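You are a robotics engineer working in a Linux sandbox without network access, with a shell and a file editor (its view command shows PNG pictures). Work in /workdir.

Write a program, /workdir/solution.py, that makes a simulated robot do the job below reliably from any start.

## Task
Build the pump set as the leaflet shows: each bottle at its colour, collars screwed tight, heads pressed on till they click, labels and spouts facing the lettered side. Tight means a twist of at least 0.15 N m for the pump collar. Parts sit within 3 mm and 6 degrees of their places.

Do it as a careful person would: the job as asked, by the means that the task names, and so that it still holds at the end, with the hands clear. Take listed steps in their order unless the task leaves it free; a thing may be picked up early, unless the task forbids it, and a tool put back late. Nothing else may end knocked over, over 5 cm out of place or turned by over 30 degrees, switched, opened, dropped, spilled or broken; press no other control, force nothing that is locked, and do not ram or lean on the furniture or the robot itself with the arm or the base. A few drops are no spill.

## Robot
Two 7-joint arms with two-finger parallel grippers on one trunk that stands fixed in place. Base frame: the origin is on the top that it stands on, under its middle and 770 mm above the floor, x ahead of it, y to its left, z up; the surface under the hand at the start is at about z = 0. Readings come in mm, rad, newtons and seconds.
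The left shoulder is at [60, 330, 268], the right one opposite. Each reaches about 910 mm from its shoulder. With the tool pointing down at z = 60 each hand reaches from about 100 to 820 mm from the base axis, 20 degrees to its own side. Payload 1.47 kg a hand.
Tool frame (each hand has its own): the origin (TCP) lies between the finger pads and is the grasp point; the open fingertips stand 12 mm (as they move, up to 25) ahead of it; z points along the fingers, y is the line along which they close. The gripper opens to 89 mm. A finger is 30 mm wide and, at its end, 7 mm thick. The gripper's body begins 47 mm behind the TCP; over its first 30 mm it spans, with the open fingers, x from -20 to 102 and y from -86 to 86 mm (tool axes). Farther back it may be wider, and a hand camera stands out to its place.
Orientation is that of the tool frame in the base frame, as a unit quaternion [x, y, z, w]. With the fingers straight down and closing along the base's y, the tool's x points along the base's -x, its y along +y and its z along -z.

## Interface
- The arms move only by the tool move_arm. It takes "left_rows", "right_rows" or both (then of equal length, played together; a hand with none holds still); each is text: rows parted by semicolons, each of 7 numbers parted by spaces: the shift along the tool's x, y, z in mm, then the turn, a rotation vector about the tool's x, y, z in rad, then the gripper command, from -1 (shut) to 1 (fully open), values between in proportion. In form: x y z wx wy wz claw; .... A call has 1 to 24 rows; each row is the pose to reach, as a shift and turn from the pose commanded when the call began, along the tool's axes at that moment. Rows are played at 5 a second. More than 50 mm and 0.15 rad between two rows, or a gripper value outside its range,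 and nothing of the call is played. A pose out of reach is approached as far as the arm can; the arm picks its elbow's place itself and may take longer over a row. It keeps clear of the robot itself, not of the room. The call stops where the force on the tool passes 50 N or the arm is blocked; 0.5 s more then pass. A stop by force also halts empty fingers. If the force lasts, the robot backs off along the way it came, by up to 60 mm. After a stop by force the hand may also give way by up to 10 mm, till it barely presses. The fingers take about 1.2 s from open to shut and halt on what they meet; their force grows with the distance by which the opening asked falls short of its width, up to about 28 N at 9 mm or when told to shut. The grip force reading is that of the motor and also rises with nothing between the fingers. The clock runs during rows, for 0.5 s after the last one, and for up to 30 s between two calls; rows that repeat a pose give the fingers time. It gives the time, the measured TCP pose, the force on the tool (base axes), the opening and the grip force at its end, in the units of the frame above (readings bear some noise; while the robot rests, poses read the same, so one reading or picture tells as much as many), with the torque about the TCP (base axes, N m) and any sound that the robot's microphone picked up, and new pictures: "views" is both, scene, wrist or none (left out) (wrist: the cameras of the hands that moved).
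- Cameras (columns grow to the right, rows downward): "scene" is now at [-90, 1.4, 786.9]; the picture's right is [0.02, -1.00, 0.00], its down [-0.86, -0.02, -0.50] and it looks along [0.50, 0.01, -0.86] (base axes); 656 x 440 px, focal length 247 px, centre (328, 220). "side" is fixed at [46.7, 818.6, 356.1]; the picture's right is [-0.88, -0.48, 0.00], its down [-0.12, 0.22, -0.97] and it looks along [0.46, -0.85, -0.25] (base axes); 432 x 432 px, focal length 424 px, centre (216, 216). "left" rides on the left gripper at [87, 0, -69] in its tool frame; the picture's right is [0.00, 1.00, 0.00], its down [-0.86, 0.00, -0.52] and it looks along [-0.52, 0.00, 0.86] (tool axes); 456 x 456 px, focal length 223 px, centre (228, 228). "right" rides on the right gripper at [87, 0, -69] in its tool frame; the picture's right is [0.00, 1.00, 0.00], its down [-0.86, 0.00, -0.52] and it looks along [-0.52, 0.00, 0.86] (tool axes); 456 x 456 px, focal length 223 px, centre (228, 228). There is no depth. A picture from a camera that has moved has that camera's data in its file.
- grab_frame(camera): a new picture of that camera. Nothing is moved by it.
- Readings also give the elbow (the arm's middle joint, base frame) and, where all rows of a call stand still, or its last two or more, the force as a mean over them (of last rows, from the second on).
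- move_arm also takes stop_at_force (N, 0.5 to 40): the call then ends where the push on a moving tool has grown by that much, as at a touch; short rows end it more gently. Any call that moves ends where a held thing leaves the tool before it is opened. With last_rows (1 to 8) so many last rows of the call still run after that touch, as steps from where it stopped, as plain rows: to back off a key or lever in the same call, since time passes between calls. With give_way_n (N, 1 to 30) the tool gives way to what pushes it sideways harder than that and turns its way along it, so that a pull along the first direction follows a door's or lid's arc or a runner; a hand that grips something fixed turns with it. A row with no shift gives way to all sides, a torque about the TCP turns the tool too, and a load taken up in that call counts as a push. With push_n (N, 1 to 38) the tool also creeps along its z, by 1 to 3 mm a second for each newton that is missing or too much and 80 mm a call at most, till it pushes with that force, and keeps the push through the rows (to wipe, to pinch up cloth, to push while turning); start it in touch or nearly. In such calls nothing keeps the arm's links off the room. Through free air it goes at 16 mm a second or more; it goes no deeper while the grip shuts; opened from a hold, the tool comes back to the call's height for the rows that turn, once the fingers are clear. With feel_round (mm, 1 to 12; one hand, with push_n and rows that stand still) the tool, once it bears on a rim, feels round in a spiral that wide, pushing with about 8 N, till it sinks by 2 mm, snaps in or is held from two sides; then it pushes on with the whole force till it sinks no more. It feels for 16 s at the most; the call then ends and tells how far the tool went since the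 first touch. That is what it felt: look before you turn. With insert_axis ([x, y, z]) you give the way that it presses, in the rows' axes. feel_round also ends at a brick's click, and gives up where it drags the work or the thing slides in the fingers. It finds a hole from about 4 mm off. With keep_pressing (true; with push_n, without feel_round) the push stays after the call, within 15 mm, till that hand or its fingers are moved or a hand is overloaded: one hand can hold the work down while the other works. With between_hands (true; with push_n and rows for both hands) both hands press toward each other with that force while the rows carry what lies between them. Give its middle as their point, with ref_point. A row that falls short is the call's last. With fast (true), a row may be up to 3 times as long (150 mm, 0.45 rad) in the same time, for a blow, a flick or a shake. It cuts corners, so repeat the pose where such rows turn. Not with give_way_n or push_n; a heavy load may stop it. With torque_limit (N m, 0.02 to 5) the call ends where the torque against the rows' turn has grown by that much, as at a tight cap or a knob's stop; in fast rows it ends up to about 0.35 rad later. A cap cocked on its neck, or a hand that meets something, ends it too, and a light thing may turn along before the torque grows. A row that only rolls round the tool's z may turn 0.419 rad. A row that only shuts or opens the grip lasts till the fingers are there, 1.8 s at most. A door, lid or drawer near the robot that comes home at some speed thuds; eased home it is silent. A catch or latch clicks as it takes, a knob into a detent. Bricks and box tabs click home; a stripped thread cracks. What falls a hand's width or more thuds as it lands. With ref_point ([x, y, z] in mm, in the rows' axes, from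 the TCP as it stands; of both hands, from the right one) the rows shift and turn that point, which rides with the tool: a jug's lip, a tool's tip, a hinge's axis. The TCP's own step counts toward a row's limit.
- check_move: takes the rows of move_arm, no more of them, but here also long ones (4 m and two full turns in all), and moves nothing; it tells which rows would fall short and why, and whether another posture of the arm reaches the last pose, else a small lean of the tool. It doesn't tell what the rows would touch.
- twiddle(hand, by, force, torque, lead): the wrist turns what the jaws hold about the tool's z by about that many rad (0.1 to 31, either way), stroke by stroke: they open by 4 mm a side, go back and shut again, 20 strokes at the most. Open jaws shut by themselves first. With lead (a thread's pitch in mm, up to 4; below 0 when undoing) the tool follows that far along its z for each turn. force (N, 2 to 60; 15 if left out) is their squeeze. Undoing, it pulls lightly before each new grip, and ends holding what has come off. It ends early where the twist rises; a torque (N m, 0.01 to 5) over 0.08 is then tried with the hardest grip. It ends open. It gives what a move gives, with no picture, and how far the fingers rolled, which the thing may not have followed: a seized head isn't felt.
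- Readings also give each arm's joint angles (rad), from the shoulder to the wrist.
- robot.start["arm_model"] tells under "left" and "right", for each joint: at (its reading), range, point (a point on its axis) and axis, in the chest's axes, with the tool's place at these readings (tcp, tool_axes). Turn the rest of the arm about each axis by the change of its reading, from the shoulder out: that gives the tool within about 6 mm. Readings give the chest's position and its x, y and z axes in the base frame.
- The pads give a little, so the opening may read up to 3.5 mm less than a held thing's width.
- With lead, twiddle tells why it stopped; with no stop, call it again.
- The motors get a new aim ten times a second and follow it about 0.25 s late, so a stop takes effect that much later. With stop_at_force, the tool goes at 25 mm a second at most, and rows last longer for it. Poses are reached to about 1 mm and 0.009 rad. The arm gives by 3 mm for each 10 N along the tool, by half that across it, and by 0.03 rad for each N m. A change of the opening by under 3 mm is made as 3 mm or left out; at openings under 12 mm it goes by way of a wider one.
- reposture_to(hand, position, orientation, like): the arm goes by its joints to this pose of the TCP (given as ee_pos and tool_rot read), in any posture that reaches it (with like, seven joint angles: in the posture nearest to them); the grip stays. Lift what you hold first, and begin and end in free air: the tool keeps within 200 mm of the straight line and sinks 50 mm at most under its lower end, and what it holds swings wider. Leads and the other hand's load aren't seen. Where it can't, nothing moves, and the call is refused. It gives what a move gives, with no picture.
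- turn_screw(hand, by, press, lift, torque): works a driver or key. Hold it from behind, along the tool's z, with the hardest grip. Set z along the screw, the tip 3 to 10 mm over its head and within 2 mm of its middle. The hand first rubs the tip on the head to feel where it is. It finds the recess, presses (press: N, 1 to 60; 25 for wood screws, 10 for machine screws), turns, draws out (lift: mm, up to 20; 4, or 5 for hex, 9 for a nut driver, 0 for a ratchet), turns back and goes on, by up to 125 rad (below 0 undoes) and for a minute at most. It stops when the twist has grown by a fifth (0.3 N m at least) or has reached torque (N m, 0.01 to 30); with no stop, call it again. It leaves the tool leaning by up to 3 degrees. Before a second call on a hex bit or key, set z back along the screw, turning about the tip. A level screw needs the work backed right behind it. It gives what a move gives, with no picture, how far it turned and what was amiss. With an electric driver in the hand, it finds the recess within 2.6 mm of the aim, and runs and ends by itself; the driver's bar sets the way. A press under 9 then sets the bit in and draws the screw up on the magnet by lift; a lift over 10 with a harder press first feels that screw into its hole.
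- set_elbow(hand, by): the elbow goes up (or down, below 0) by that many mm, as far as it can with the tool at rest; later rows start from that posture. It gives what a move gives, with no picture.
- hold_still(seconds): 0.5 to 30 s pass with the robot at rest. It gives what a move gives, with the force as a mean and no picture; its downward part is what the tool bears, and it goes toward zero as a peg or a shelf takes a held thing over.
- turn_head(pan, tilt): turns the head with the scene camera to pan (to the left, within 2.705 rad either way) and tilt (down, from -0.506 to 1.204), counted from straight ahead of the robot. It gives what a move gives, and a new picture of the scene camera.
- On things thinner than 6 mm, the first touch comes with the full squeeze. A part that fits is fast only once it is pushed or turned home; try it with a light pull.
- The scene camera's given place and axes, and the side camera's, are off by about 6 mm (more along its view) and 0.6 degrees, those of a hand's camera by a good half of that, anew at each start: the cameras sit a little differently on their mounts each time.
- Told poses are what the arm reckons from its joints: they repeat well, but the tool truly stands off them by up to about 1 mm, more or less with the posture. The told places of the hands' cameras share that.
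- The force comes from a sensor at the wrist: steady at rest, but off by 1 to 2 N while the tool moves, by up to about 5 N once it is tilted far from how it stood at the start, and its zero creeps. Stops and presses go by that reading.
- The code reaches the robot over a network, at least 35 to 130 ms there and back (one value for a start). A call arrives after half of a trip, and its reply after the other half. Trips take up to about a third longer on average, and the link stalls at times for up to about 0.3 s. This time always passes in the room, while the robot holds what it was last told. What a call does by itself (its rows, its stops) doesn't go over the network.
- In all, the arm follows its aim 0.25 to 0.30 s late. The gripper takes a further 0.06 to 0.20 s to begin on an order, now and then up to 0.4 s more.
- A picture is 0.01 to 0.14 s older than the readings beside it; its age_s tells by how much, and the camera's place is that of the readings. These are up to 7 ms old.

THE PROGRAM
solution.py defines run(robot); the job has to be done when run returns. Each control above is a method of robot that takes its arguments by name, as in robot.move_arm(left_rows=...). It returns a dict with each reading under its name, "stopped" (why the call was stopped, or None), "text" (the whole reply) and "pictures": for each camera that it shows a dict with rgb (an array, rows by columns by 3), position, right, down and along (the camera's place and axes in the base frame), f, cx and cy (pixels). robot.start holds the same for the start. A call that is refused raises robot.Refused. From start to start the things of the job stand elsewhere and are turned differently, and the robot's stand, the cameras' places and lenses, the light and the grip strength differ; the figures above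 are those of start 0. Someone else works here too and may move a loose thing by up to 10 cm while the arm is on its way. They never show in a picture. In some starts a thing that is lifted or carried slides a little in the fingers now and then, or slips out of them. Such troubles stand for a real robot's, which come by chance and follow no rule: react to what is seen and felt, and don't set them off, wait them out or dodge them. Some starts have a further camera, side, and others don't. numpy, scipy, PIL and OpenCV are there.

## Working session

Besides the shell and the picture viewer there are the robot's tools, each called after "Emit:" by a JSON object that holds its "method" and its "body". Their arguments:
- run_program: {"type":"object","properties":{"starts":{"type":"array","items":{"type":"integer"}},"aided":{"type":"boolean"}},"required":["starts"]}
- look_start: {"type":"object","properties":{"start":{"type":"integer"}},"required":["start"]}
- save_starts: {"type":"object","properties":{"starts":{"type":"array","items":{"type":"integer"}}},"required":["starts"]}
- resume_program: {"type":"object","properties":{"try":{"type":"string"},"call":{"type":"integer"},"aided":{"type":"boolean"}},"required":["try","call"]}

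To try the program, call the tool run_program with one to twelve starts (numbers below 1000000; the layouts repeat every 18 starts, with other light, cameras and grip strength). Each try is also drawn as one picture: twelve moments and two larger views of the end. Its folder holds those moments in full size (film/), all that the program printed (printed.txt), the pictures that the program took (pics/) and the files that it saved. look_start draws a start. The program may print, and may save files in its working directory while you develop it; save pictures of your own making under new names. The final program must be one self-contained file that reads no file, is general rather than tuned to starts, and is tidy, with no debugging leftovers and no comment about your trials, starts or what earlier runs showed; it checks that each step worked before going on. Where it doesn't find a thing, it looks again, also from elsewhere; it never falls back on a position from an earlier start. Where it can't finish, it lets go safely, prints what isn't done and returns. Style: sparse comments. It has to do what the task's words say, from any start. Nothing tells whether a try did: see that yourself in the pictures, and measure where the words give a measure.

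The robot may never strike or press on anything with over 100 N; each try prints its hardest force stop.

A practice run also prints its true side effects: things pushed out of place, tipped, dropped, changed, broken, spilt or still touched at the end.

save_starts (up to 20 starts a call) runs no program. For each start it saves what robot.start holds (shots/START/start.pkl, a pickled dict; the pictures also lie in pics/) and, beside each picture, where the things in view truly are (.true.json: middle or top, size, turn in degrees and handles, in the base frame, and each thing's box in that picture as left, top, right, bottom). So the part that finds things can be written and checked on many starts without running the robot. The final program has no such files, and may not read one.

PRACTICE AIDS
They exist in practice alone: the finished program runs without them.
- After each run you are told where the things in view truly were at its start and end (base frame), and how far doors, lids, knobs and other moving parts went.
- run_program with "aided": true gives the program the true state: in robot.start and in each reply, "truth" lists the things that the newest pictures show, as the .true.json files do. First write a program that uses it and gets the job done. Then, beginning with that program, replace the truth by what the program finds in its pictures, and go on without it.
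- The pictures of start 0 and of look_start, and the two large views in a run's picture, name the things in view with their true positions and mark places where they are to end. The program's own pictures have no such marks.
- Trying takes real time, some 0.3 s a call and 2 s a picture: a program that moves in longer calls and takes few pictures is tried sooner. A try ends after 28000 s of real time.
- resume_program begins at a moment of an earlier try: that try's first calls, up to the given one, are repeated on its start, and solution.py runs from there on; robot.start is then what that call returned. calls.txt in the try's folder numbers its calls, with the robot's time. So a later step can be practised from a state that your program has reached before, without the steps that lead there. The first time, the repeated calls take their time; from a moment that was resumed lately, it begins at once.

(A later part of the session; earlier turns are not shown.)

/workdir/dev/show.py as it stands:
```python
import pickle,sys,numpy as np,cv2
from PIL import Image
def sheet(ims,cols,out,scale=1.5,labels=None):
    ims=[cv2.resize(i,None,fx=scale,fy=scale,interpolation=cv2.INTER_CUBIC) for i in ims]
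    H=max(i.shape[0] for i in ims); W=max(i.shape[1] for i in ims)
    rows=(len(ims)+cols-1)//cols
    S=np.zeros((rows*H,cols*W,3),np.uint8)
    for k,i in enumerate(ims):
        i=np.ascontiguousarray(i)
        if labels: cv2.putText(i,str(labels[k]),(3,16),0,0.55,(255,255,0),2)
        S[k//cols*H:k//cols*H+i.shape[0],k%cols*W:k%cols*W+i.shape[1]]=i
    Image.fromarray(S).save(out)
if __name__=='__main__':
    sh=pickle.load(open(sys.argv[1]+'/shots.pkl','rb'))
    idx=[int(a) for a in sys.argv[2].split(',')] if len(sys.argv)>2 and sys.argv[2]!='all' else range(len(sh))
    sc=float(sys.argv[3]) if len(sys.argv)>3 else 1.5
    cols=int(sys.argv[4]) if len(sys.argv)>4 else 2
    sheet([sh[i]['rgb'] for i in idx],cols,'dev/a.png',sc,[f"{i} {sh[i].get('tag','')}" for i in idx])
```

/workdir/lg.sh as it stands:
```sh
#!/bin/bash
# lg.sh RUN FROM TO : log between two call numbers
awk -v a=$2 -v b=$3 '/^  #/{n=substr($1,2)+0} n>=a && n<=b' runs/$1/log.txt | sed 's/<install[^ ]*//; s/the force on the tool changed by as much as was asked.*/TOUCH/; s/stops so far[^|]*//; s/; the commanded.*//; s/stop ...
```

```bash
cd /workdir; sed -n 260,520p src/70_job.py; cat dev/wrap.py; cat dev/lib.py
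```

```text
        goal = giver.T @ part.T @ grasp.T
        taker.grip(grasp.opening)
        costs, postures = taker.postures([[goal @ standoff, goal]], solids, grasp.opening, beside=giver.q)
        if costs[0] == np.inf:
            raise Setback("the other hand can't reach the %s" % kind.name)
        taker.travel(postures[0], solids)
        taker.reach(goal @ standoff)
        taker.move(goal @ shift(z=-28), step=10)
        taker.move(goal, step=6, stop_at_force=5)
        if gap(taker.T, goal) > 3 or abs(taker.grip(0) - grasp.width) > 4:
            self.let_go(taker, grasp)
            taker.move(taker.T @ BACK)
            raise Setback("the %s wasn't taken over" % kind.name)
        self.let_go(giver, part.grasp)
        part.grasp, part.T, taker.load = grasp, inv(grasp.T), part
        giver.move(giver.T @ shift(z=-30))
        return taker

    def put_down(self, arm):
        """Sets what the hand holds on a free spot of the table."""
        part, solids = arm.load, self.world.solids() + [(FEET, np.eye(4))]
        spots = pad(range(200, 501, 30), range(-300, 301, 30), 10)
        free = nearest(solids, spots, 110) - 0.1 * np.linalg.norm(spots - (330, 100 * arm.side, 0), axis=1)
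        goals = [part.origin] + [pose(spots[free.argmax()] * (1, 1, 0)) @ spin(a) @ part.kind.resting(T)
                                 for T in (pose(-part.kind.middle), pose(turn=rotvec(part.origin))) for a in angles(8)]
        paths = [[shift(z=40) @ T @ inv(part.T), T @ inv(part.T)] for T in goals]
        ways = self.ways([arm], paths, [3] + [0] * 16, part.grasp.opening, load=arm.carried)
        if not ways:
            raise Setback("there is no place for the %s" % part.kind.name)
        self.go(ways[0])
        start, end = paths[ways[0].index]
        arm.move(start)
        arm.move(shift(z=-3) @ end, step=5, stop_at_force=3)
        self.world.loose.append(Part(part.kind, arm.T @ part.T, [], False))
        self.let_go(arm, part.grasp)

    # ------------------------------------------------------------ building

    def aim(self, kind, k, view):
        """The pose that a part is to take, on the axis of what is there already."""
        world = self.world
        world.track_caddy([view])
        seat = world.seat(kind, k)
        if world.stacks[k]:
            under = world.stacks[k][-1]
            fit = world.on_seat(under, k, [view], slack=(0.7, 0.7, 0.2, 0.002, 0.002, 0.03))
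            if fit.support > 0.5:
                seat[:2, 3] = fit.T[:2, 3]
        return seat

    def lower(self, arm, goal):
        """Lowers the load to its place; where it catches, it is lifted and tried a little aside. Tells whether it went in."""
        kind = arm.load.kind

        def left():
            return arm.T[2, 3] - goal[2, 3]

        if arm.move(shift(z=-2.5) @ goal, step=5, stop_at_force=4)["stopped"]:
            for hop in HOPS:
                caught, aside = left(), pose(kind.play * hop) @ goal
                if caught < kind.drop:
                    break
                arm.move(shift(z=2) @ arm.aim, shift(z=caught + 2) @ aside)
                arm.move(shift(z=caught - 3.6) @ aside, step=1.4, stop_at_force=3)
                if kind.drop < left() < caught - 2:
                    arm.move(shift(z=-2.5) @ aside, step=5, stop_at_force=4)
        if left() > kind.drop:
            arm.move(shift(z=max(kind.entry + 9 - left(), 0)) @ arm.aim, step=10)
            return False
        return True

    def insert(self, arm, k):
        part, world = arm.load, self.world
        kind = part.kind
        ways = self.ways_in(arm, kind, k, part.grasp, inv(part.T))
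        if not ways or part.tries == 3:
            self.put_down(arm)
            raise Setback("the %s can't be brought to its place as it is held" % kind.name)
        way, turn = ways[0]
        part.tries += 1
        self.failed.append((arm.name, world.seat(kind, k) @ turn @ inv(part.T)))
        self.go(way)
        hover = shift(z=kind.entry + 9)
        for _ in range(4):
            goal = self.aim(kind, k, self.check_load(arm)) @ turn @ inv(part.T)
            there = gap(arm.T, hover @ goal) < 3
            arm.reach(hover @ goal, step=30)
            if there:
                break
        if not self.lower(arm, goal):
            raise Setback("the %s didn't go in" % kind.name)
        left, home = arm.T[2, 3] - goal[2, 3], kind is not HEADS
        if not home:
            home = clicked(arm.move(shift(z=-left - 8) @ arm.aim, step=2, stop_at_force=26))
            arm.move(arm.T)
        elif left > 2:
            arm.move(shift(z=-left - 2.5) @ arm.aim, step=5, stop_at_force=8)
        self.let_go(arm, part.grasp)
        world.stacks[k].append(kind)
        if not home:
            self.press_head(arm, k)
        self.check_seat(kind, k, [arm.look()])
        self.failed.pop()

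    def press_head(self, arm, k):
        """Presses a head home with the shut fingers."""
        goal = upright(apply(self.world.seat(HEADS, k), (0, 0, HEAD[1].points[:, 2].max() + reach(0))), heading(arm.T))
        arm.move(shift(z=25) @ goal, opening=0)
        arm.move(shift(z=-10) @ goal, step=2, stop_at_force=32)
        arm.move(shift(z=25) @ goal)
        arm.grip(40)

    def check_seat(self, kind, k, views):
        """Makes sure that the part stayed in its place; returns its pose."""
        world = self.world
        if views:
            world.track_caddy(views)
        seat, fit = world.seat(kind, k), world.on_seat(kind, k, views)
        if fit.support < 0.5 or gap(fit.T, seat) > 3:
            views = views + self.circle(self.nearest_first(seat[:3, 3]), apply(seat, kind.middle), 100)
            fit = world.near_seat(kind, k, views)
            if fit.support < 0.3 or gap(fit.T, seat) > 4.5:
                world.stacks[k].pop()
                if fit.support < 0.5:
                    raise Surprise("the %s isn't in its place" % kind.name)
                world.loose.append(Part(kind, fit.T, views, True))
                raise Setback("the %s sits too high" % kind.name)
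        return fit.T

    def install(self, kind, k):
        if kind not in self.world.stacks[k]:
            arm = next((arm for arm in self.arms if arm.load), None) or self.fetch(kind, k)
            if arm.load.grasp.use is CLEAR:
                self.put_down(arm)
                raise Setback("the %s lies awkwardly" % kind.name)
            self.insert(self.hand_over(arm, k) if arm.load.grasp.use is GIVE else arm, k)

    def regrip(self, kind, k, roll):
        """Takes hold, from straight above, of a part that is in its place; returns the arm, the grasp and the part's pose."""
        world = self.world
        grasps = [grasp for grasp in kind.grasps if grasp.cost == 0]
        seat = world.seat(kind, k)
        ways = self.ways(self.nearest_first(seat[:3, 3]), [[seat @ grasp.T @ BACK, seat @ grasp.T] for grasp in grasps],
                         np.zeros(len(grasps)), grasps[0].opening, (kind, k), count=16, roll=roll)
        if not ways:
            raise Setback("the %s is out of reach" % kind.name)
        arm, grasp = ways[0].arm, grasps[ways[0].index]
        self.go(ways[0])
        world.track_caddy([arm.look()])
        arm.reach(world.seat(kind, k) @ grasp.T @ BACK, opening=grasp.opening)
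        view = arm.look()
        world.track_caddy([view])
        fit = world.on_seat(kind, k, [view], (0, -4), (0.7, 0.7, 1, 0.001, 0.001, 0.1))
        goal = fit.T @ grasp.T
        arm.move(goal @ shift(z=-28), step=10)
        arm.move(goal, step=6, stop_at_force=6)
        if gap(arm.T, goal) > 3 or abs(arm.grip(0) - grasp.width) > 4:
            self.let_go(arm, grasp)
            raise Surprise("the %s wasn't taken" % kind.name)
        return arm, grasp, fit.T

    def tighten(self, k):
        arm, grasp, _ = self.regrip(COLLARS, k, (0, 3.5))
        for _ in range(7):
            if "torque" in (arm.roll(1, 0.25, push_n=4, torque_limit=0.18) or ""):
                break
            arm.grip(grasp.opening)
            arm.roll(-1, 0.4)
            arm.grip(0)
        for _ in range(3):
            stopped = arm.call("twiddle", hand=arm.name, by=4, torque=0.25, lead=3)["stopped"] or ""
            if "torque" in stopped:
                break
        arm.opening = arm.width
        arm.move(arm.T @ shift(z=-15), arm.T @ BACK, step=12)
        if "torque" not in stopped:
            raise Setback("a collar doesn't come tight")
        self.world.tight[k] = True
        fit = self.world.on_seat(COLLARS, k, [arm.look()], (0, THREAD))
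        if fit.support > 0.6 and fit.T[2, 3] > self.world.seat(COLLARS, k)[2, 3] + 2.5:
            self.world.tight[k] = False
            raise Setback("a collar isn't all the way down")

    def check_labels(self):
        """Looks at the bottles from the lettered side, and sets any anew that shows no label there."""
        world = self.world
        for k, kind in enumerate(BOTTLES):
            self.install(kind, k)
        front, arms = -world.caddy[:3, 1], self.nearest_first(world.caddy[:3, 3])
        views = self.peek(arms, apply(world.caddy, (0, 0, 80)), np.arctan2(front[1], front[0]), 100, 130)
        if views:
            world.track_caddy(views)
        for k, kind in enumerate(BOTTLES):
            seat = world.seat(kind, k)
            if between(face_label(kind.tint, seat, views, world.screens((kind, k)))[0][:3, 1], seat[:3, 1]) > 1:
                world.stacks[k].pop()
                world.loose.append(Part(kind, seat, views, True))
                raise Setback("the %s's label faces another way" % kind.name)

    def point_spout(self, k):
        world = self.world
        self.install(HEADS, k)
        for _ in range(3):
            seat = world.seat(HEADS, k)
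            arms, front = self.nearest_first(seat[:3, 3]), -seat[:3, 1]
            views = self.peek(arms, apply(seat, HEADS.middle), np.arctan2(front[1], front[0]), 0, 70)
            if abs(heading(inv(seat) @ self.check_seat(HEADS, k, views))) < 0.045:
                return
            arm, grasp, T = self.regrip(HEADS, k, (-0.3, 0.3))
            arm.move(arm.aim @ spin(heading(inv(world.seat(HEADS, k)) @ T)))
            self.let_go(arm, grasp)
        raise Setback("a spout stays askew")

    def persist(self, step, *arguments):
        """Tries a step until it works; returns why it was given up, if it was."""
        for _ in range(10):
            try:
                if self.stale:
                    self.survey()
                return step(*arguments)
            except (Setback, self.robot.Refused) as setback:
                reason, self.stale = str(setback), self.stale or isinstance(setback, Surprise)
        return reason

    def steps(self):
        for k, kind in enumerate(BOTTLES):
            yield "the %s in its pocket" % kind.name, self.install, kind, k
        yield "the labels to the front", self.check_labels
        for k, colour in enumerate(COLOURS):
            yield "the pump of the %s bottle" % colour, self.install, PUMPS, k
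        for k, colour in enumerate(COLOURS):
            yield "the collar of the %s bottle" % colour, self.install, COLLARS, k
            yield "tightening the %s bottle's collar" % colour, self.tighten, k
        for k, colour in enumerate(COLOURS):
            yield "the head of the %s bottle" % colour, self.install, HEADS, k
        for k, colour in enumerate(COLOURS):
            yield "the check of the %s bottle's spout" % colour, self.point_spout, k

    def finish(self):
        for arm in self.arms:
            for _ in range(2):
                with contextlib.suppress(Setback, self.robot.Refused):
                    if arm.load:
                        self.put_down(arm)
                    self.park(arm)


def run(robot):
    job = Job(robot)
    steps = list(job.steps())
    try:
        while steps:
            reason = job.persist(*steps[0][1:])
            if reason:
                print("Gave up: %s." % reason)
                break
            steps.pop(0)
    finally:
        job.finish()
    print("Not done: %s." % "; ".join(step[0] for step in steps) if steps else "The pump set is built.")


# ================= development wrapper (not part of the final program)
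import pickle, sys, time, traceback
SHOTS = []
LOG = open('log.txt', 'w')
def log(*a): print(*a, file=LOG, flush=True)
def fmt(T): return '%s yaw %.1f tilt %.1f' % (T[:3, 3].round(1), np.degrees(heading(T)), np.degrees(tilt(T)))
def stack(n=2): return '<'.join(f.name for f in traceback.extract_stack()[::-1] if f.name not in ('stack', 'f', 'call', 'play', 'run', '<module>', '_run_code', '_run_module_as_main', 'persist', 'setback', 'move', 'look', 'repose', 'wrapped', '__init__', '<listcomp>', '<lambda>'))[:70]
class Spy:
    def __init__(s, r):
        s.r = r; s.start = r.start; s.Refused = r.Refused; s.truth = []; s.n = 0
        s.state = {k: v for k, v in r.start.items() if k not in ('pictures', 'truth', 'text')}
    def __getattr__(s, n):
        def f(**kw):
            s.n += 1
            try: o = getattr(s.r, n)(**kw)
            except s.r.Refused as e:
                log('   REFUSED', n, stack(), str(e)[:300], {k: np.round(v, 2).tolist() if isinstance(v, list) else v for k, v in kw.items() if 'rows' not in k}); s.n -= 1; raise
            s.state.update({k: v for k, v in o.items() if k not in ('pictures', 'truth', 'text')})
            h = kw.get('hand') or kw.get('camera') or ('left' if 'left_rows' in kw else 'right')
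            extra = [l for l in o['text'].split('\n') if not l.startswith(('t:', 'left_', 'right_', 'chest', 'head pan', 'left joints', 'right joints'))]
            if n == 'grab_frame':
                log('  #%d shot %d %s %s' % (s.n, len(SHOTS), h, stack()))
            elif h in ('left', 'right'):
                log('  #%d [%.1f] %s %s %s p%s w%.1f F%s %s %s' % (s.n, s.state['t'], h[0], n[:4], stack()[:34], np.round(s.state[h + '_ee_pos'], 1).tolist(), s.state[h + '_grip_width'],
                    np.round(s.state[h + '_wrist_force']).astype(int).tolist(), {k: v for k, v in kw.items() if isinstance(v, (int, float))} or '', ' | '.join(extra)[:300]))
            if o.get('pictures'):
                s.truth = o.get('truth') or []
                for c, p in o['pictures'].items():
                    SHOTS.append(dict(p, cam=c, truth=o.get('truth'), state=dict(s.state), tag=stack(), call=s.n))
            return o
        return f
NAMES = {'pump': 'dip tube pump', 'collar': 'pump collar', 'head': 'pump head'}
def versus(robot, kind, T):
    things = robot.truth['things'] if isinstance(robot.truth, dict) else robot.truth
    name = 'pump caddy' if kind is None else NAMES.get(kind.name, kind.name)
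    X = apply(T, CADDY[0].points if kind is None else kind.points)
    lo, hi = (CADDY[0].points if kind is None else kind.points).min(0), (CADDY[0].points if kind is None else kind.points).max(0)
    c = apply(T, (lo + hi) / 2)
    same = [t for t in things if name in t['name'] or (kind in BOTTLES and kind.tint in t['name'] and 'bottle' in t['name'])]
    if not same: return fmt(T) + ' (no truth)'
    t = min(same, key=lambda t: norm(c - t['centre']))
    return '%s err %s yaw %.1f/%.1f tilt %.1f/%.1f' % (c.round(1), (c - t['centre']).round(1), np.degrees(heading(T)), t['yaw'], np.degrees(tilt(T)), t['tilt'])
def hook(cls, name, after=None, before=None):
    plain = getattr(cls, name)
    def wrapped(*a, **k):
        if before: before(*a, **k)
        out = plain(*a, **k)
        if after: after(out, *a, **k)
        return out
    setattr(cls, name, wrapped)
JOBS = []
def snapshot(job):
    w = job.world
    return dict(caddy=w.caddy, rack=w.rack, leaflet=w.leaflet, fence=w.fence, parts=[(p.kind.name, p.T, p.sure) for p in w.loose],
                stacks=[[k.name for k in s] for s in w.stacks], tight=list(w.tight), calibrated=[a.name for a in job.calibrated],
                arms={a.name: dict(mount=a.mount.T, gains=a.mount.gains, opening=a.opening,
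                                   load=a.load and (a.load.kind.name, a.load.T, a.load.kind.grasps.index(a.load.grasp), a.load.origin)) for a in job.arms})
SNAPS = {}
plain_run = run
def run(robot):
    robot = Spy(robot)
    np.set_printoptions(suppress=True, linewidth=200)
    def setback(self, *a): Exception.__init__(self, *a); log('!!', type(self).__name__, a, stack()); print('[%d] %s' % (robot.state['t'], a[0]))
    Setback.__init__ = setback
    hook(Job, '__init__', lambda o, j, r: JOBS.append(j))
    def step(j, step, *a):
        log('== call %d t %.0f cpu %.0f' % (robot.n, robot.state['t'], time.process_time()), step.__name__, [getattr(x, 'name', x) for x in a]); SNAPS[robot.n] = snapshot(j)
    hook(Job, 'persist', before=step)
    hook(Job, 'survey', lambda o, j: log('survey: caddy', fmt(j.world.caddy), 'rack', fmt(j.world.rack), ''.join('\n     %s %s %s' % (p.kind.name, fmt(p.T), p.sure) for p in j.world.loose)))
    hook(Job, 'examine', lambda o, j, p: log(' examined', p.kind.name, fmt(p.T)))
    hook(Job, 'plan', lambda o, j, p, k: log(' plan', p.kind.name, o[0] and (o[0].arm.name, round(o[0].cost, 1), o[1].use, 'lean %.0f' % np.degrees(lean(p.T @ o[1].T)), o[0].posture.round(2))))
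    hook(World, 'track', lambda o, w, p, *a: log(' track', p.kind.name, versus(robot, p.kind, p.T)))
    hook(World, 'track_caddy', lambda o, w, *a: log(' caddy', versus(robot, None, w.caddy)))
    hook(World, 'on_seat', lambda o, w, kind, k, *a, **kw: log(' on_seat', kind.name, k, 'sup %.2f n %d' % (o.support, o.count), 'off', (inv(w.seat(kind, k)) @ o.T)[:3, 3].round(1), versus(robot, kind, o.T)))
    hook(Job, 'check_load', lambda o, j, arm: log(' load', arm.load.kind.name, 'slid', (arm.load.grasp.T @ arm.load.T)[:3, 3].round(1), np.degrees(rotvec(arm.load.grasp.T @ arm.load.T)).round(1), versus(robot, arm.load.kind, arm.T @ arm.load.T)))
    def moved(o, arm, *goals, **k):
        if not o['stopped'] and gap(arm.T, goals[-1]) > 0: ERRS.append(gap(arm.T, goals[-1]))
        if not o['stopped'] and gap(arm.T, goals[-1]) > 2.5: log('   OFF by', (arm.T[:3, 3] - goals[-1][:3, 3]).round(1))
    ERRS, SUPS = [], []
    def followed(o, part, view):
        best = [b for b in SUPS if b.T is part.T]
        log('    first %.2f' % SUPS[0].support, 'best %.2f n %d' % (best[0].support, best[0].count) if best else 'kept', 'of', len(SUPS)); SUPS.clear()
    hook(Part, 'follow_in_hand', followed)
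    hook(Arm, 'move', moved)
    plain_refine = globals()['refine']
    def refine(bodies, views, *a, **k):
        out = plain_refine(bodies, views, *a, **k)
        if sys._getframe(1).f_code.co_name == 'fit': SUPS.append(out)
        if sys._getframe(1).f_code.co_name in ('track', 'track_caddy'): log('    (sup %.2f n %d)' % (out.support, out.count))
        return out
    globals()['refine'] = refine
    try: plain_run(robot)
    finally:
        log('end t %.0f cpu %.0f' % (robot.state['t'], time.process_time()), 'move errors', np.percentile(ERRS + [0], (50, 90, 99)).round(2))
        pickle.dump(SHOTS, open('shots.pkl', 'wb')); pickle.dump(SNAPS, open('snaps.pkl', 'wb'))
import glob,pickle,sys,json,time
for _f in sorted(glob.glob('/workdir/src/*.py')): exec(compile(open(_f).read(),_f,'exec'))
sys.path.insert(0,'/workdir/dev')
from show import sheet
def camT(p):
    return frame(p['position'],p['along'],p['right'])
def draw(view,bodies,scale=3,crop=None,span=1.5):
    im=cv2.resize(view.rgb.astype('u1'),None,fx=scale,fy=scale,interpolation=cv2.INTER_CUBIC)
    allp=[]
    for body in bodies:
        P,n,t=outline(body,view)
        if not len(P): continue
        at=view.pixels(apply(body.seen_from(view),P)); o,s=find_edges(view,at,n,t,span); allp.append(at)
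        for a,oo,ss in zip(at,o,s):
            cv2.circle(im,tuple(np.round(((a+.5)*scale-.5)*16).astype(int)),14,(0,255,0) if ss>10 and abs(oo)<.9 else (255,0,255),-1,cv2.LINE_AA,4)
    if crop is not None:
        c=np.vstack(allp).mean(0) if allp else view.centre
        M=np.float32([[1,0,crop*scale/2-c[0]*scale],[0,1,crop*scale/2-c[1]*scale]]).round()
        im=cv2.warpAffine(im,M,(int(crop*scale),)*2)
    return im
def load(run): return pickle.load(open(glob.glob('/workdir/runs/%s*/shots.pkl'%run)[0],'rb'))
def mkview(s,mount):
    st=s['state']; n=s['cam']
    carrier=frame(s['position'],s['along'],s['right'])@inv(CAMERA); carrier[:3,3]=st[n+'_ee_pos']
    return View(s,mount,carrier,st[n+'_grip_width'])
def truthT(t):
    off={'pump caddy':(0,0,20),'pump collar':(0,0,10),'pump head':(0,-13.5,11.2),'dip tube pump':(0,0,-31),'pump parts rack':(0,0,56),'leaflet':(0,0,133),'bottle board':(0,0,4)}.get(t['name'],(0,0,56))
    return pose(t['centre'],(0,0,np.radians(t['yaw'])))@pose(-np.array(off,float))
def tget(s,n): return [truthT(t) for t in s['truth'] if t['name']==n]
def fmt(T): return '%s yaw %.1f tilt %.1f'%(T[:3,3].round(1),np.degrees(heading(T)),np.degrees(tilt(T)))
np.set_printoptions(suppress=True,linewidth=160)
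RUNS=sorted(glob.glob('/workdir/runs/01[56]_start*'),key=lambda r:int(r.split('start')[1]))
def loadrun(r): return pickle.load(open(r+'/shots.pkl','rb')),pickle.load(open(r+'/known.pkl','rb'))
```

```bash
cd /workdir; for r in 43 44 47 48 52 53; do echo == $r; awk '/^  #/{n=$1} /^!!/{print n,$0}' runs/023_start$r/log.txt; tail -1 runs/023_start$r/log.txt; done
```

```text
== 43
#357 !! Setback ("the right arm can't go its way",) swing<swing<swing<swing<swing<travel<go<pick<fetch<install
#374 !! Surprise ('the head has moved',) track<pick<fetch<install
end t 1038 cpu 132 move errors [0.54 0.99 8.7 ]
== 44
end t 772 cpu 109 move errors [0.6  1.26 5.56]
== 47
#235 !! Surprise ("the collar isn't where it was seen",) examine<fetch<install
#328 !! Surprise ('no collar is within reach',) fetch<install
#490 !! Setback ('the head lies awkwardly',) install
end t 1078 cpu 155 move errors [0.57 1.03 8.46]
== 48
#384 !! Setback ('the head lies awkwardly',) install
end t 815 cpu 105 move errors [0.56 1.1  6.43]
== 52
end t 828 cpu 108 move errors [0.59 1.09 8.15]
== 53
end t 846 cpu 126 move errors [0.51 1.   6.36]
```

```bash
cd /workdir; ./lg.sh 023_start43 345 378 230; echo; ./lg.sh 023_start47 318 375 200
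```

```text
  #345 [669.6] l mv roll<tighten p[413.1, 102.0, 137.3] w32.8 F[-2, 0, 1] {'push_n': 4, 'torque_limit': 0.18} stopped in row 18 (left hand): the torque grew by the amount asked
  #346 [682.3] l twid tighten p[413.2, 102.2, 137.2] w49.9 F[-1, 0, 1] {'by': 4, 'torque': 0.25, 'lead': 3} fingers rolled: 0.017 | strokes: 2 | stopped: the twist at the wrist rose to the torque asked for
  #347 [684.2] l mv tighten p[413.3, 102.3, 182.7] w49.9 F[-1, 0, 0]  
  #348 shot 77 left tighten
 on_seat collar 2 sup 0.83 n 114 off [-1.2 -0.6  0.9] [412.7 101.7 121.1] err [-0.3 -1.3  1.1] yaw -12.3/22.0 tilt 0.1/0.0
== call 348 t 684 cpu 96 install ['head', 0]
 examined head [ 213.2 -308.7    6.7] yaw -5.8 tilt 0.0
 plan head ('right', np.float64(3.1), 'to put it in its place', 'lean 0', array([-0.74, -0.72,  0.47,  2.57, -2.82, -1.25,  1.2 ]))
  #349 [687.0] l mv travel<park<go<pick<fetch p[413.4, 102.4, 225.5] w49.9 F[0, 0, 1]  
  #350 [689.5] l repo swing<travel<park<go<pick<fetch<in p[199.9, 474.5, 370.4] w49.9 F[-1, 0, 1]  
   REFUSED reposture_to swing<swing<travel<go<pick<fetch it found no way there; nothing moved {'hand': 'right', 'position': [371.18, -352.26, 584.63], 'like': [-0.28, -1.16, 0.51, 2.62, -1.52, 0.9, -0.3], 'orientation': [0.47, 0.3
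  #351 [693.0] r repo swing<swing<swing<travel<go<pick<f p[257.8, -534.2, 470.6] w49.5 F[0, -2, 2]  
   REFUSED reposture_to swing<swing<swing<travel<go<pick<fetch it found no way there; nothing moved {'hand': 'right', 'position': [371.18, -352.26, 584.63], 'like': [-0.28, -1.16, 0.51, 2.62, -1.52, 0.9, -0.3], 'orientation': [0.4
  #352 [694.8] r repo swing<swing<swing<swing<travel<go< p[321.8, -473.5, 546.4] w49.5 F[-3, -1, 3]  
  #353 [697.2] r repo swing<swing<swing<swing<travel<go< p[371.6, -352.7, 583.9] w49.5 F[-5, 1, 3]  
   REFUSED reposture_to swing<swing<travel<go<pick<fetch it found no way there; nothing moved {'hand': 'right', 'position': [302.99, -82.05, 323.29], 'like': [0.23, -1.4, 1.03, 2.9, -3.03, 0.07, 0.2], 'orientation': [-0.4, 0.59, -
  #354 [699.3] r repo swing<swing<swing<travel<go<pick<f p[359.7, -100.8, 488.2] w49.5 F[-7, 3, 2]  
   REFUSED reposture_to swing<swing<swing<travel<go<pick<fetch it found no way there; nothing moved {'hand': 'right', 'position': [302.99, -82.05, 323.29], 'like': [0.23, -1.4, 1.03, 2.9, -3.03, 0.07, 0.2], 'orientation': [-0.4, 0
  #355 [701.2] r repo swing<swing<swing<swing<travel<go< p[309.6, -37.5, 399.7] w49.5 F[-6, 4, 1]  
   REFUSED reposture_to swing<swing<swing<swing<travel<go<pick<fetch it found no way there; nothing moved {'hand': 'right', 'position': [302.99, -82.05, 323.29], 'like': [0.23, -1.4, 1.03, 2.9, -3.03, 0.07, 0.2], 'orientation': [-
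  #356 [702.6] r repo swing<swing<swing<swing<swing<trav p[300.3, -47.3, 353.7] w49.5 F[-6, 3, 1]  
   REFUSED reposture_to swing<swing<swing<swing<swing<travel<go<pick<fetch it found no way there; nothing moved {'hand': 'right', 'position': [302.99, -82.05, 323.29], 'like': [0.23, -1.4, 1.03, 2.9, -3.03, 0.07, 0.2], 'orientatio
  #357 [705.6] r mv swing<swing<swing<swing<swing<trav p[303.1, -81.9, 323.3] w49.5 F[-5, 3, 1]  
!! Setback ("the right arm can't go its way",) swing<swing<swing<swing<swing<travel<go<pick<fetch
  #358 [707.8] r repo swing<travel<go<peek<circle<examin p[266.7, -123.9, 280.5] w49.5 F[-2, 1, 2]  
  #359 [709.5] r repo swing<travel<go<peek<circle<examin p[194.3, -198.6, 226.2] w49.5 F[0, -1, 0]  
  #360 [710.9] r mv peek<circle<examine<fetch p[194.1, -198.9, 113.9] w49.5 F[0, 0, 0]  
  #361 shot 78 right peek<circle<examine<fetch
  #362 [712.8] r mv travel<go<peek<circle<examine<fetc p[193.5, -198.3, 226.6] w49.5 F[0, 0, 0]  
  #363 [718.9] r repo swing<travel<go<peek<circle<examin p[193.9, -199.0, 225.8] w49.5 F[0, 0, 0]  
  #364 [720.7] r mv peek<circle<examine<fetch p[194.0, -198.7, 114.8] w49.5 F[0, 0, 0]  
  #365 shot 79 right peek<circle<examine<fetch
  #366 [722.6] r mv travel<go<peek<circle<examine<fetc p[193.3, -198.4, 226.4] w49.5 F[0, 0, 0]  
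  #367 [725.2] r repo swing<travel<go<peek<circle<examin p[194.3, -199.2, 226.2] w49.5 F[0, 0, 0]  
  #368 [726.6] r mv peek<circle<examine<fetch p[193.9, -198.6, 114.7] w49.5 F[0, 0, 0]  
  #369 shot 80 right peek<circle<examine<fetch
 examined head [ 194.1 -199.5    5.9] yaw 66.0 tilt 0.0
 plan head ('right', np.float64(1.7), 'to put it in its place', 'lean 0', array([-0.34, -0.69,  0.66,  2.49, -2.72, -1.26,  0.48]))
  #370 [732.2] r mv travel<go<pick<fetch p[193.6, -198.6, 226.1] w49.5 F[0, 0, -1]  
  #371 [733.8] r repo swing<travel<go<pick<fetch p[194.3, -198.6, 235.6] w49.5 F[0, 0, 0]  
  #372 shot 81 right pick<fetch
 track head [ 206.9 -204.7   17.2] err [ 0.9  0.3 -1.8] yaw 66.2/66.0 tilt 0.0/0.0
  #373 [735.9] r mv reach<pick<fetch p[194.7, -199.1, 86.1] w36.7 F[0, 0, 0]  
  #374 shot 82 right pick<fetch
!! Surprise ('the head has moved',) track<pick<fetch
  #375 [738.0] l mv grip<survey p[199.9, 474.6, 370.5] w88.9 F[-1, 0, 0]  
  #376 [739.8] r mv travel<park<go<peek<survey p[194.2, -198.5, 226.1] w36.7 F[0, 0, 0]  
  #377 [742.0] r repo swing<travel<park<go<peek<survey p[193.9, -197.9, 281.4] w36.7 F[0, 0, 0]  
  #378 [744.5] r repo swing<swing<travel<park<go<peek<su p[404.2, -15.4, 341.3] w36.7 F[-3, 2, 1]  

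  #318 [622.0] r mv grip<tighten p[313.0, 115.4, 143.6] w44.7 F[0, 0, 0]  
  #319 [625.5] r mv roll<tighten p[312.3, 115.9, 141.9] w44.7 F[0, 0, 0]  
  #320 [627.1] r mv grip<tighten p[312.7, 115.8, 141.9] w33.5 F[0, 0, 0]  
  #321 [632.0] r mv roll<tighten p[313.0, 115.9, 139.3] w33.5 F[-1, -1, 4] {'push_n': 4, 'torque_limit': 0.18} 
  #322 [633.7] r mv grip<tighten p[312.9, 115.8, 139.2] w44.5 F[0, 0, 0]  
  #323 [637.0] r mv roll<tighten p[312.9, 115.2, 137.7] w44.5 F[0, 0, 0]  
  #324 [638.7] r mv grip<tighten p[312.5, 115.3, 137.7] w34.1 F[0, 0, 0]  
  #325 [643.5] r mv roll<tighten p[312.2, 115.0, 135.0] w32.8 F[0, 0, 0] {'push_n': 4, 'torque_limit': 0.18} stopped in row 19 (right hand): the torque grew by the amount asked
  #326 [656.3] r twid tighten p[312.4, 115.0, 134.5] w49.9 F[0, 0, 0] {'by': 4, 'torque': 0.25, 'lead': 3} fingers rolled: 0.017 | strokes: 2 | stopped: the twist at the wrist rose to the torque asked
  #327 [658.1] r mv tighten p[312.1, 114.9, 180.0] w49.9 F[0, 0, 0]  
  #328 shot 77 right tighten
 on_seat collar 1 sup 0.84 n 108 off [-0.7  0.7  0.6] [312.4 114.4 120. ] err [-0.6 -0.6  0. ] yaw 178.1/13.0 tilt 0.0/0.0
== call 328 t 658 cpu 119 install ['collar', 2]
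 examined collar [ 428.8 -286.9    7.2] yaw 7.4 tilt 0.0
 plan collar None
!! Surprise ('no collar is within reach',) fetch
  #329 [660.1] r mv travel<park<go<peek<survey p[312.2, 114.7, 226.3] w49.9 F[0, 0, 0]  
  #330 [662.9] r repo swing<travel<park<go<peek<survey p[420.0, -283.5, 340.7] w49.9 F[0, 0, 0]  
  #331 [665.7] r repo swing<travel<park<go<peek<survey p[200.0, -474.9, 370.2] w49.9 F[0, 0, 0]  
  #332 [668.5] l repo swing<travel<go<peek<survey p[360.9, 73.7, 329.9] w88.4 F[1, 1, 0]  
  #333 [669.7] l mv peek<survey p[361.1, 74.1, 329.9] w88.4 F[1, 1, 0]  
  #334 shot 78 left peek<survey
  #335 [673.7] l repo swing<travel<go<peek<survey p[250.8, 173.6, 329.5] w88.4 F[1, 1, 0]  
  #336 [674.8] l mv peek<survey p[250.9, 173.4, 329.5] w88.4 F[1, 1, 0]  
  #337 shot 79 left peek<survey
  #338 [678.5] l repo swing<travel<go<peek<survey p[421.2, 324.2, 330.2] w88.4 F[1, 1, 0]  
  #339 [679.9] l mv peek<survey p[421.1, 323.9, 329.9] w88.4 F[1, 1, 0]  
  #340 shot 80 left peek<survey
  #341 [683.5] l repo swing<travel<go<peek<survey p[311.0, 383.4, 330.7] w88.4 F[0, 1, 0]  
  #342 [684.6] l mv peek<survey p[311.1, 383.4, 330.4] w88.4 F[0, 1, 0]  
  #343 shot 81 left peek<survey
  #344 [686.8] r mv grip<survey p[200.3, -474.9, 370.3] w88.9 F[0, 0, 0]  
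  #345 [691.0] l repo swing<travel<park<go<peek<survey p[200.2, 475.0, 370.0] w88.4 F[1, 1, 0]  
  #346 [694.0] r repo swing<travel<go<peek<survey p[287.1, -414.2, 424.6] w88.9 F[0, 0, 0]  
  #347 [696.4] r repo swing<travel<go<peek<survey p[301.6, -355.3, 329.8] w88.9 F[0, 0, 0]  
  #348 [697.5] r mv peek<survey p[301.5, -355.5, 329.8] w88.9 F[0, 0, 0]  
  #349 shot 82 right peek<survey
  #350 [701.0] r repo swing<travel<go<peek<survey p[421.1, -295.8, 329.9] w88.9 F[0, 0, 0]  
  #351 [702.1] r mv peek<survey p[420.8, -295.9, 329.8] w88.9 F[0, 0, 0]  
  #352 shot 83 right peek<survey
  #353 [705.6] r repo swing<travel<go<peek<survey p[240.4, -136.1, 330.6] w88.9 F[0, 0, 0]  
  #354 [706.7] r mv peek<survey p[240.8, -136.1, 330.7] w88.9 F[0, 0, 0]  
  #355 shot 84 right peek<survey
  #356 [710.6] r repo swing<travel<go<peek<survey p[361.2, -36.3, 330.0] w88.9 F[0, 0, 0]  
  #357 [711.7] r mv peek<survey p[361.2, -36.2, 330.0] w88.9 F[0, 0, 0]  
  #358 shot 85 right peek<survey
 caddy [311.8 114.9  20. ] err [-0.2  0.9 -0. ] yaw 177.8/178.0 tilt 0.0/0.0
survey: caddy [311.8 114.9  -0. ] yaw 177.8 tilt 0.0 rack [ 385.7 -208.4   -1.1] yaw -89.5 tilt 0.0 
     collar [ 428.2 -286.5    7.2] yaw -3.3 tilt 6.5 False
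     head [ 259.6 -312.     5.4] yaw 79.4 tilt 0.0 True
     head [ 262.4 -176.2    5.2] yaw 75.1 tilt 0.0 True
     head [ 251.2 -125.5    6.3] yaw -124.1 tilt 69.0 False
  #359 [727.4] r repo swing<travel<go<peek<circle<examin p[429.4, -286.9, 226.4] w88.9 F[0, 0, 0]  
  #360 [728.9] r mv peek<circle<examine<fetch p[428.9, -287.1, 154.2] w88.9 F[0, 0, 0]  
  #361 shot 86 right peek<circle<examine<fetch
  #362 [730.5] r mv travel<go<peek<circle<examine<fetc p[428.4, -286.9, 227.2] w88.9 F[0, 0, 0]  
  #363 [733.3] r repo swing<travel<go<peek<circle<examin p[429.5, -286.6, 226.3] w88.9 F[0, 0, 0]  
  #364 [734.7] r mv peek<circle<examine<fetch p[429.5, -286.3, 104.1] w88.9 F[0, 0, 0]  
  #365 shot 87 right peek<circle<examine<fetch
  #366 [736.5] r mv travel<go<peek<circle<examine<fetc p[429.6, -286.6, 225.8] w88.9 F[-1, 0, 0]  
  #367 [739.3] r repo swing<travel<go<peek<circle<examin p[430.0, -287.0, 226.3] w88.9 F[0, 0, 0]  
  #368 [740.5] r mv peek<circle<examine<fetch p[429.0, -286.8, 153.8] w88.9 F[0, 0, 0]  
  #369 shot 88 right peek<circle<examine<fetch
 examined collar [ 429.2 -286.8    6.7] yaw 3.8 tilt 0.0
 plan collar ('right', np.float64(7.1), 'to put it in its place', 'lean 14', array([ 0.13, -0.57, -0.  ,  2.62, -0.02,  0.84,  0.07]))
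  #370 [743.6] r mv travel<go<pick<fetch p[428.7, -285.9, 226.1] w88.9 F[0, 0, 0]  
  #371 [746.5] r repo swing<travel<go<pick<fetch p[417.9, -287.4, 231.7] w88.9 F[0, 0, 0]  
  #372 shot 89 right pick<fetch
 track collar [ 429.1 -286.4   16.7] err [ 0.1  0.6 -1.3] yaw 3.8/1.0 tilt 0.0/0.0
  #373 [748.4] r mv reach<pick<fetch p[417.5, -286.4, 80.2] w44.7 F[0, 0, 0]  
  #374 shot 90 right pick<fetch
 track collar [ 429.1 -286.4   16.7] err [ 0.1  0.6 -1.3] yaw 3.8/1.0 tilt 0.0/0.0
  #375 [750.0] r mv pick<fetch p[422.3, -286.9, 63.9] w44.7 F[0, 0, 0]  
```

```bash
cd /workdir; grep -h "on_seat head" runs/023_start{43,44,47,48,52,53}/log.txt | cut -c1-140; echo; grep -h -B1 "load head" runs/023_start{47,48}/log.txt | grep -v "^--" | paste - - | cut -c1-170
```

```text
 on_seat head 0 sup 0.90 n 78 off [ 0.6 -0.4 -2.4] [266.2 121.  157.8] err [ 0.2  1.  -2.2] yaw -11.8/-12.0 tilt 0.0/0.0
 on_seat head 1 sup 0.88 n 76 off [ 0.3  0.2 -1.2] [338.  105.3 159. ] err [ 0.   0.3 -1. ] yaw -11.7/-12.0 tilt 0.0/2.0
 on_seat head 2 sup 0.65 n 81 off [-0.1  0.2  0.7] [411.   89.1 160.9] err [ 0.  -0.9 -0.1] yaw -8.7/-8.0 tilt 0.1/1.0
 on_seat head 0 sup 0.89 n 79 off [ 0.5 -0.3 -2.3] [266.4 121.1 158. ] err [ 0.4  1.1 -2. ] yaw -11.6/-12.0 tilt 0.1/0.0
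 on_seat head 1 sup 0.94 n 79 off [ 0.2  0.2 -1.3] [338.4 105.1 159. ] err [ 0.4  0.1 -1. ] yaw -12.1/-12.0 tilt 0.1/2.0
 on_seat head 2 sup 0.81 n 81 off [-0.2  0.3  0.6] [411.2  89.  160.9] err [ 0.2 -1.  -0.1] yaw -8.5/-8.0 tilt 0.1/1.0
 on_seat head 2 sup 0.71 n 80 off [-0.2  1.1 -2.5] [411.3  89.7 157.7] err [ 0.3 -0.3 -3.3] yaw -7.8/-8.0 tilt 0.1/1.0
 on_seat head 2 sup 0.87 n 78 off [0.  0.4 0.2] [410.1  89.2 160.5] err [-0.9 -0.8 -0.5] yaw -12.9/-13.0 tilt 0.1/1.0
 on_seat head 0 sup 0.66 n 73 off [-0.7  0.2 -1.3] [425.3  16.4 159.1] err [-1.7 -0.6 -1.9] yaw 179.4/-179.0 tilt 0.2/1.0
 on_seat head 1 sup 0.64 n 75 off [-0.8 -0.2 -0.3] [351.5  15.4 160.2] err [-1.5 -0.6 -0.8] yaw 179.4/-179.0 tilt 0.2/1.0
 on_seat head 2 sup 0.66 n 74 off [-0.4  0.  -0.5] [276.3  13.6 160.2] err [-0.7 -0.4 -0.8] yaw 179.3/-179.0 tilt 0.2/2.0
 on_seat head 0 sup 0.66 n 76 off [-0.5 -0.1 -1.1] [425.5  16.8 159.4] err [-1.5 -0.2 -1.6] yaw 179.6/-179.0 tilt 0.2/1.0
 on_seat head 1 sup 0.63 n 76 off [-0.8 -0.2 -1.2] [351.6  15.2 159.3] err [-1.4 -0.8 -1.7] yaw 179.6/-179.0 tilt 0.2/1.0
 on_seat head 2 sup 0.70 n 76 off [ 0.   0.  -0.9] [276.8  13.8 159.9] err [-0.2 -0.2 -1.1] yaw 179.5/-179.0 tilt 0.2/2.0
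 on_seat head 0 sup 0.93 n 76 off [-0.1  0.1 -2.1] [387.1 126.3 157.7] err [-0.9  0.3 -2.3] yaw 177.7/178.0 tilt 0.0/1.0
 on_seat head 1 sup 0.87 n 76 off [-0.4  0.4  0.5] [313.5 128.8 160.2] err [0.5 1.8 0.2] yaw 177.6/178.0 tilt 0.1/1.0
 on_seat head 2 sup 0.70 n 67 off [-0.2  0.1 -0.5] [237.8 130.9 159. ] err [ 2.8 -0.1 -1. ] yaw 179.1/-165.0 tilt 0.1/1.0
 on_seat head 0 sup 0.97 n 77 off [-0.7 -0.  -0.9] [387.8 126.4 158.6] err [-0.2  0.4 -1.4] yaw 177.5/178.0 tilt 0.1/1.0
 on_seat head 1 sup 0.88 n 77 off [-0.4  0.4  0.8] [313.2 128.9 160.3] err [0.2 1.9 0.3] yaw 177.7/178.0 tilt 0.1/1.0
 on_seat head 2 sup 0.66 n 76 off [-0.1  0.3 -0.2] [239.2 131.7 159.3] err [ 4.2  0.7 -0.7] yaw 177.7/-165.0 tilt 0.1/1.0
 on_seat head 0 sup 0.96 n 77 off [-0.1  0.2 -0.5] [309.3 189.5 159.9] err [-0.7 -0.5 -0.1] yaw -73.8/-74.0 tilt 0.1/0.0
 on_seat head 1 sup 0.96 n 74 off [-1.1  0.5 -0.9] [328.8 120.1 159.3] err [-1.2  0.1 -0.7] yaw -74.4/-74.0 tilt 0.1/0.0
 on_seat head 2 sup 0.96 n 72 off [-0.8 -0.2 -0. ] [349.1  48.3 160. ] err [0.1 1.3 0. ] yaw -73.4/-74.0 tilt 0.1/2.0
 on_seat head 0 sup 0.98 n 82 off [0.3 0.3 0.3] [309.6 189.3 160.6] err [-0.4 -0.7  0.6] yaw -74.0/-74.0 tilt 0.1/0.0
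 on_seat head 1 sup 0.93 n 82 off [-1.   0.4  1.1] [329.5 119.5 161.3] err [-0.5 -0.5  1.3] yaw -74.6/-74.0 tilt 0.1/0.0
 on_seat head 2 sup 0.95 n 83 off [-0.3  0.1  0.1] [349.5  47.3 160.1] err [0.5 0.3 0.1] yaw -73.6/-74.0 tilt 0.1/2.0
 on_seat head 0 sup 0.93 n 84 off [-1.1 -0.  -0.4] [337.1 234.4 159.9] err [ 0.1  0.4 -0.1] yaw -122.3/-122.0 tilt 0.1/0.0
 on_seat head 1 sup 0.95 n 80 off [-1.2  0.2 -0.2] [298.2 171.5 160. ] err [0.2 0.5 0. ] yaw -122.1/-122.0 tilt 0.1/1.0
 on_seat head 2 sup 0.96 n 80 off [-0.1 -0.  -0.6] [259.  107.4 159.5] err [ 1.  -0.6 -0.5] yaw -122.1/-122.0 tilt 0.1/1.0
 on_seat head 0 sup 0.94 n 81 off [-1.2 -0.   0.4] [337.3 234.3 160.8] err [0.3 0.3 0.8] yaw -122.0/-122.0 tilt 0.1/0.0
 on_seat head 1 sup 0.98 n 81 off [-1.3  0.3  0.6] [298.7 171.  160.9] err [0.7 0.  0.9] yaw -121.9/-122.0 tilt 0.1/1.0
 on_seat head 2 sup 1.00 n 79 off [-0.2 -0.   0.1] [259.  107.2 160.3] err [ 1.  -0.8  0.3] yaw -122.1/-122.0 tilt 0.1/1.0
 on_seat head 0 sup 0.89 n 76 off [ 0.7  0.  -0.6] [238.4  85.  159.7] err [ 0.4  1.  -1.3] yaw 37.1/36.0 tilt 0.1/3.0
 on_seat head 1 sup 0.90 n 82 off [ 0.5  0.1 -0.4] [297.5 128.4 159.8] err [-0.5  0.4 -0.2] yaw 37.0/37.0 tilt 0.0/1.0
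 on_seat head 2 sup 0.95 n 76 off [ 0.6 -0.2 -1.3] [357.5 172.4 158.9] err [-0.5  0.4 -1.1] yaw 36.6/36.0 tilt 0.0/0.0
 on_seat head 0 sup 0.91 n 79 off [ 0.7  0.  -0.7] [238.5  84.8 159.5] err [ 0.5  0.8 -1.5] yaw 36.1/36.0 tilt 0.0/2.0
 on_seat head 1 sup 0.90 n 81 off [ 0.3  0.3 -0.8] [297.8 128.7 159.4] err [-0.2  0.7 -0.6] yaw 36.8/37.0 tilt 0.0/1.0
 on_seat head 2 sup 0.99 n 79 off [ 0.6 -0.  -1.7] [357.4 172.4 158.5] err [-0.6  0.4 -1.5] yaw 36.0/36.0 tilt 0.0/0.0

    first 0.96 best 0.96 n 76 of 2	 load head slid [ 0.   0.1 -0. ] [-1.2 -0.  -0. ] [385.3 125.6 211.5] err [-0.7 -0.4 -2.5] yaw 178.0/178.0 tilt 0.8/1.0
    first 0.97 best 0.99 n 77 of 2	 load head slid [ 0.1  0.1 -0.1] [-1. -0. -0.] [386.2 126.1 180.2] err [ 0.2  0.1 -1.8] yaw 178.0/178.0 tilt 0.2/1.0
    first 0.50 best 0.96 n 77 of 59	 load head slid [-0.1 -0.6  0.4] [ 1.9 -0.1 14.1] [309.6 130.3 211.6] err [ 0.6  0.3 -0.4] yaw -167.8/-167.0 tilt 2.0/4.0
    first 0.97 best 0.97 n 78 of 2	 load head slid [-0.2 -0.6  0.5] [ 2.1 -0.1 14.1] [313.3 129.1 179.1] err [ 0.3  1.1 -0.9] yaw 177.7/178.0 tilt 0.5/2.0
    first 0.80 best 0.82 n 111 of 59	 load head slid [-0.2 -0.4 -0.4] [-0.5 -0.6  0.1] [319.6 -12.7 318.9] err [-0.4  0.3 -1.1] yaw -34.2/-33.0 tilt 47.1/49.0
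    first 0.60 best 0.61 n 61 of 59	 load head slid [-0.2  1.1  0.7] [ 1.6  0.8 -1.9] [239.6 131.5 211. ] err [ 2.6 -0.5 -1. ] yaw 176.0/-170.0 tilt 2.0/3.0
    first 0.64 best 0.64 n 58 of 59	 load head slid [-0.5  1.2  0.7] [ 1.9  1.8 -3.6] [239.3 131.1 179.7] err [ 3.3  0.1 -1.3] yaw 176.3/-168.0 tilt 1.1/1.0
    first 0.95 best 0.95 n 81 of 2	 load head slid [-0.1  0.1  0.8] [ 0.2  0.  -0.1] [309.4 189.8 211.9] err [-0.6 -0.2 -0.1] yaw -74.5/-74.0 tilt 0.4/0.0
    first 0.94 best 0.94 n 81 of 2	 load head slid [-0.1  0.   0.8] [ 0.2  0.  -0.1] [308.8 190.  180.4] err [-0.2  0.   0.4] yaw -74.4/-74.0 tilt 0.2/0.0
    first 0.97 best 0.97 n 77 of 2	 load head slid [-0.   0.1  0.6] [-0.1  0.  -0.4] [329.3 118.4 211.7] err [-0.7  0.4 -0.3] yaw -74.7/-75.0 tilt 0.1/0.0
    first 0.99 best 0.99 n 76 of 2	 load head slid [-0.   0.1  0.6] [-0.1  0.  -0.5] [329.  119.  180.8] err [-1.  -0.  -0.2] yaw -74.1/-74.0 tilt 0.3/0.0
    first 0.83 best 0.85 n 123 of 59	 load head slid [-0.1 -0.3  0.3] [-1.3  2.4  0.1] [340.8 -12.8 319.7] err [ 0.8  0.2 -0.3] yaw 35.4/34.0 tilt 45.4/48.0
    first 0.95 best 0.95 n 85 of 2	 load head slid [ 0.   1.3 -1. ] [ 0.  -0.2  0.4] [350.6  47.7 210.8] err [-0.4  0.7 -0.2] yaw -73.4/-74.0 tilt 0.2/3.0
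    first 0.96 best 0.96 n 84 of 2	 load head slid [ 0.   1.3 -1.1] [ 0.1 -0.3  0.5] [349.5  47.4 180.1] err [-0.5  0.4  0.1] yaw -73.8/-74.0 tilt 0.1/2.0
```

```bash
cd /workdir/dev; cat l2.py; cat mkloads.py; cat ed.py
```

```text
from lib import *
KINDS={k.name:k for k in BOTTLES+[PUMPS,COLLARS,HEADS]}
cases=pickle.load(open('loads.pkl','rb'))
out=pickle.load(open('l1_0.pkl','rb'))+pickle.load(open('l1_1.pkl','rb'))
def dist(kind,A,B,flat=False):
    X=np.array([[0,0,kind.points[:,2].min()],[0,0,kind.points[:,2].max()]]+([[0,-35,15]] if kind is HEADS else []))
    d=apply(A,X)-apply(B,X)
    if flat: d=(d@B[:3,:3])[:1,:2]
    return np.linalg.norm(d,axis=1).max()
for o in out:
    k=KINDS[o['kind']]; o['f']=np.array([(s,p,n,dist(k,T,o['T0']),dist(k,T,o['ref'],True),dist(k,T,o['ref'])) for T,s,p,n in o['fits']])
def report(name,pick,show=False):
    line=name.ljust(26)
    for kk in('bottle','pump','collar','head'):
        for mode in(0,1):
            e=np.array([o['f'][pick(o['f']),4] for o in out if kk in o['kind'] and o['mode']==mode])
            line+=' %s%d %.1f/%.1f/%d'%(kk[0],mode,np.median(e),np.percentile(e,90),(e>(4 if kk=='pump' else 2.5)).sum())
    print(line)
print({kk:sum(kk in o['kind'] for o in out)//2 for kk in('bottle','pump','collar','head')})
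report('first',lambda f:0)
report('old',lambda f:0 if f[0,0]>.6 else f[:,0].argmax())
for a in(0,.5,1):
  for pen in(0,.01,.02,.03):
    report('a%.1f pen%.2f'%(a,pen),lambda f:(a*f[:,1]+(1-a)*f[:,0]-pen*f[:,3]).argmax())
for th in(.7,.8):
  for mg in(0,.05,.1):
    def pick(f):
        m=(f[:,0]+f[:,1])/2
        if m[0]>th: return 0
        m=m-.01*f[:,3]; m[0]+=mg; return m.argmax()
    report('th%.1f mg%.2f'%(th,mg),pick)
from lib import *
import re
KINDS={k.name:k for k in BOTTLES+[PUMPS,COLLARS,HEADS]}
cases=[]
for run in sorted(glob.glob('/workdir/runs/01[79]_*')):
    S=pickle.load(open(run+'/shots.pkl','rb')); SN=pickle.load(open(run+'/snaps.pkl','rb')); mounts={n:a['mount'] for n,a in SN[max(SN)]['arms'].items()}
    for l in open(run+'/log.txt'):
        m=re.match(r'  #(\d+) shot (\d+)',l)
        if m: last=int(m[2])
        m=re.match(r' load (.*) slid \[(.*?)\] \[(.*?)\] \[(.*?)\] err \[(.*?)\] yaw ([-\d.]+)/[-\d.]+ tilt ([-\d.]+)',l)
        if not m: continue
        kind=KINDS[m[1]]; t,r,c,e=[np.array(m[i].split(),float) for i in (2,3,4,5)]; s=S[last]; n=s['cam']; st=s['state']
        tool=pose(st[n+'_ee_pos'],Rotation.from_quat(st[n+'_tool_rot']).as_rotvec())
        mid=(kind.points.min(0)+kind.points.max(0))/2
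        def d(g):
            T=tool@inv(g.T)@pose(t,np.radians(r))
            return norm(apply(T,mid)-c)+abs(np.degrees(wrap(heading(T)-np.radians(float(m[6])))))+abs(np.degrees(tilt(T))-float(m[7]))+abs(g.width-st[n+'_grip_width'])*.1
        gi=min(range(len(kind.grasps)),key=lambda i:d(kind.grasps[i])); g=kind.grasps[gi]
        cases.append(dict(run=run.split('/')[-1],call=s['call'],shot={k:v for k,v in s.items() if k!='truth'},kind=kind.name,grasp=gi,T=inv(g.T)@pose(t,np.radians(r)),true=apply(inv(tool),c-e),mid=mid,mount=mounts[n],d=d(g)))
print(len(cases),np.percentile([c['d'] for c in cases],(50,90,100)))
pickle.dump(cases,open('loads.pkl','wb'))
def edit(path, *pairs):
    s=open('/workdir/'+path).read()
    for a,b in pairs:
        assert s.count(a)==1,(path,a,s.count(a))
        s=s.replace(a,b)
    open('/workdir/'+path,'w').write(s)
```

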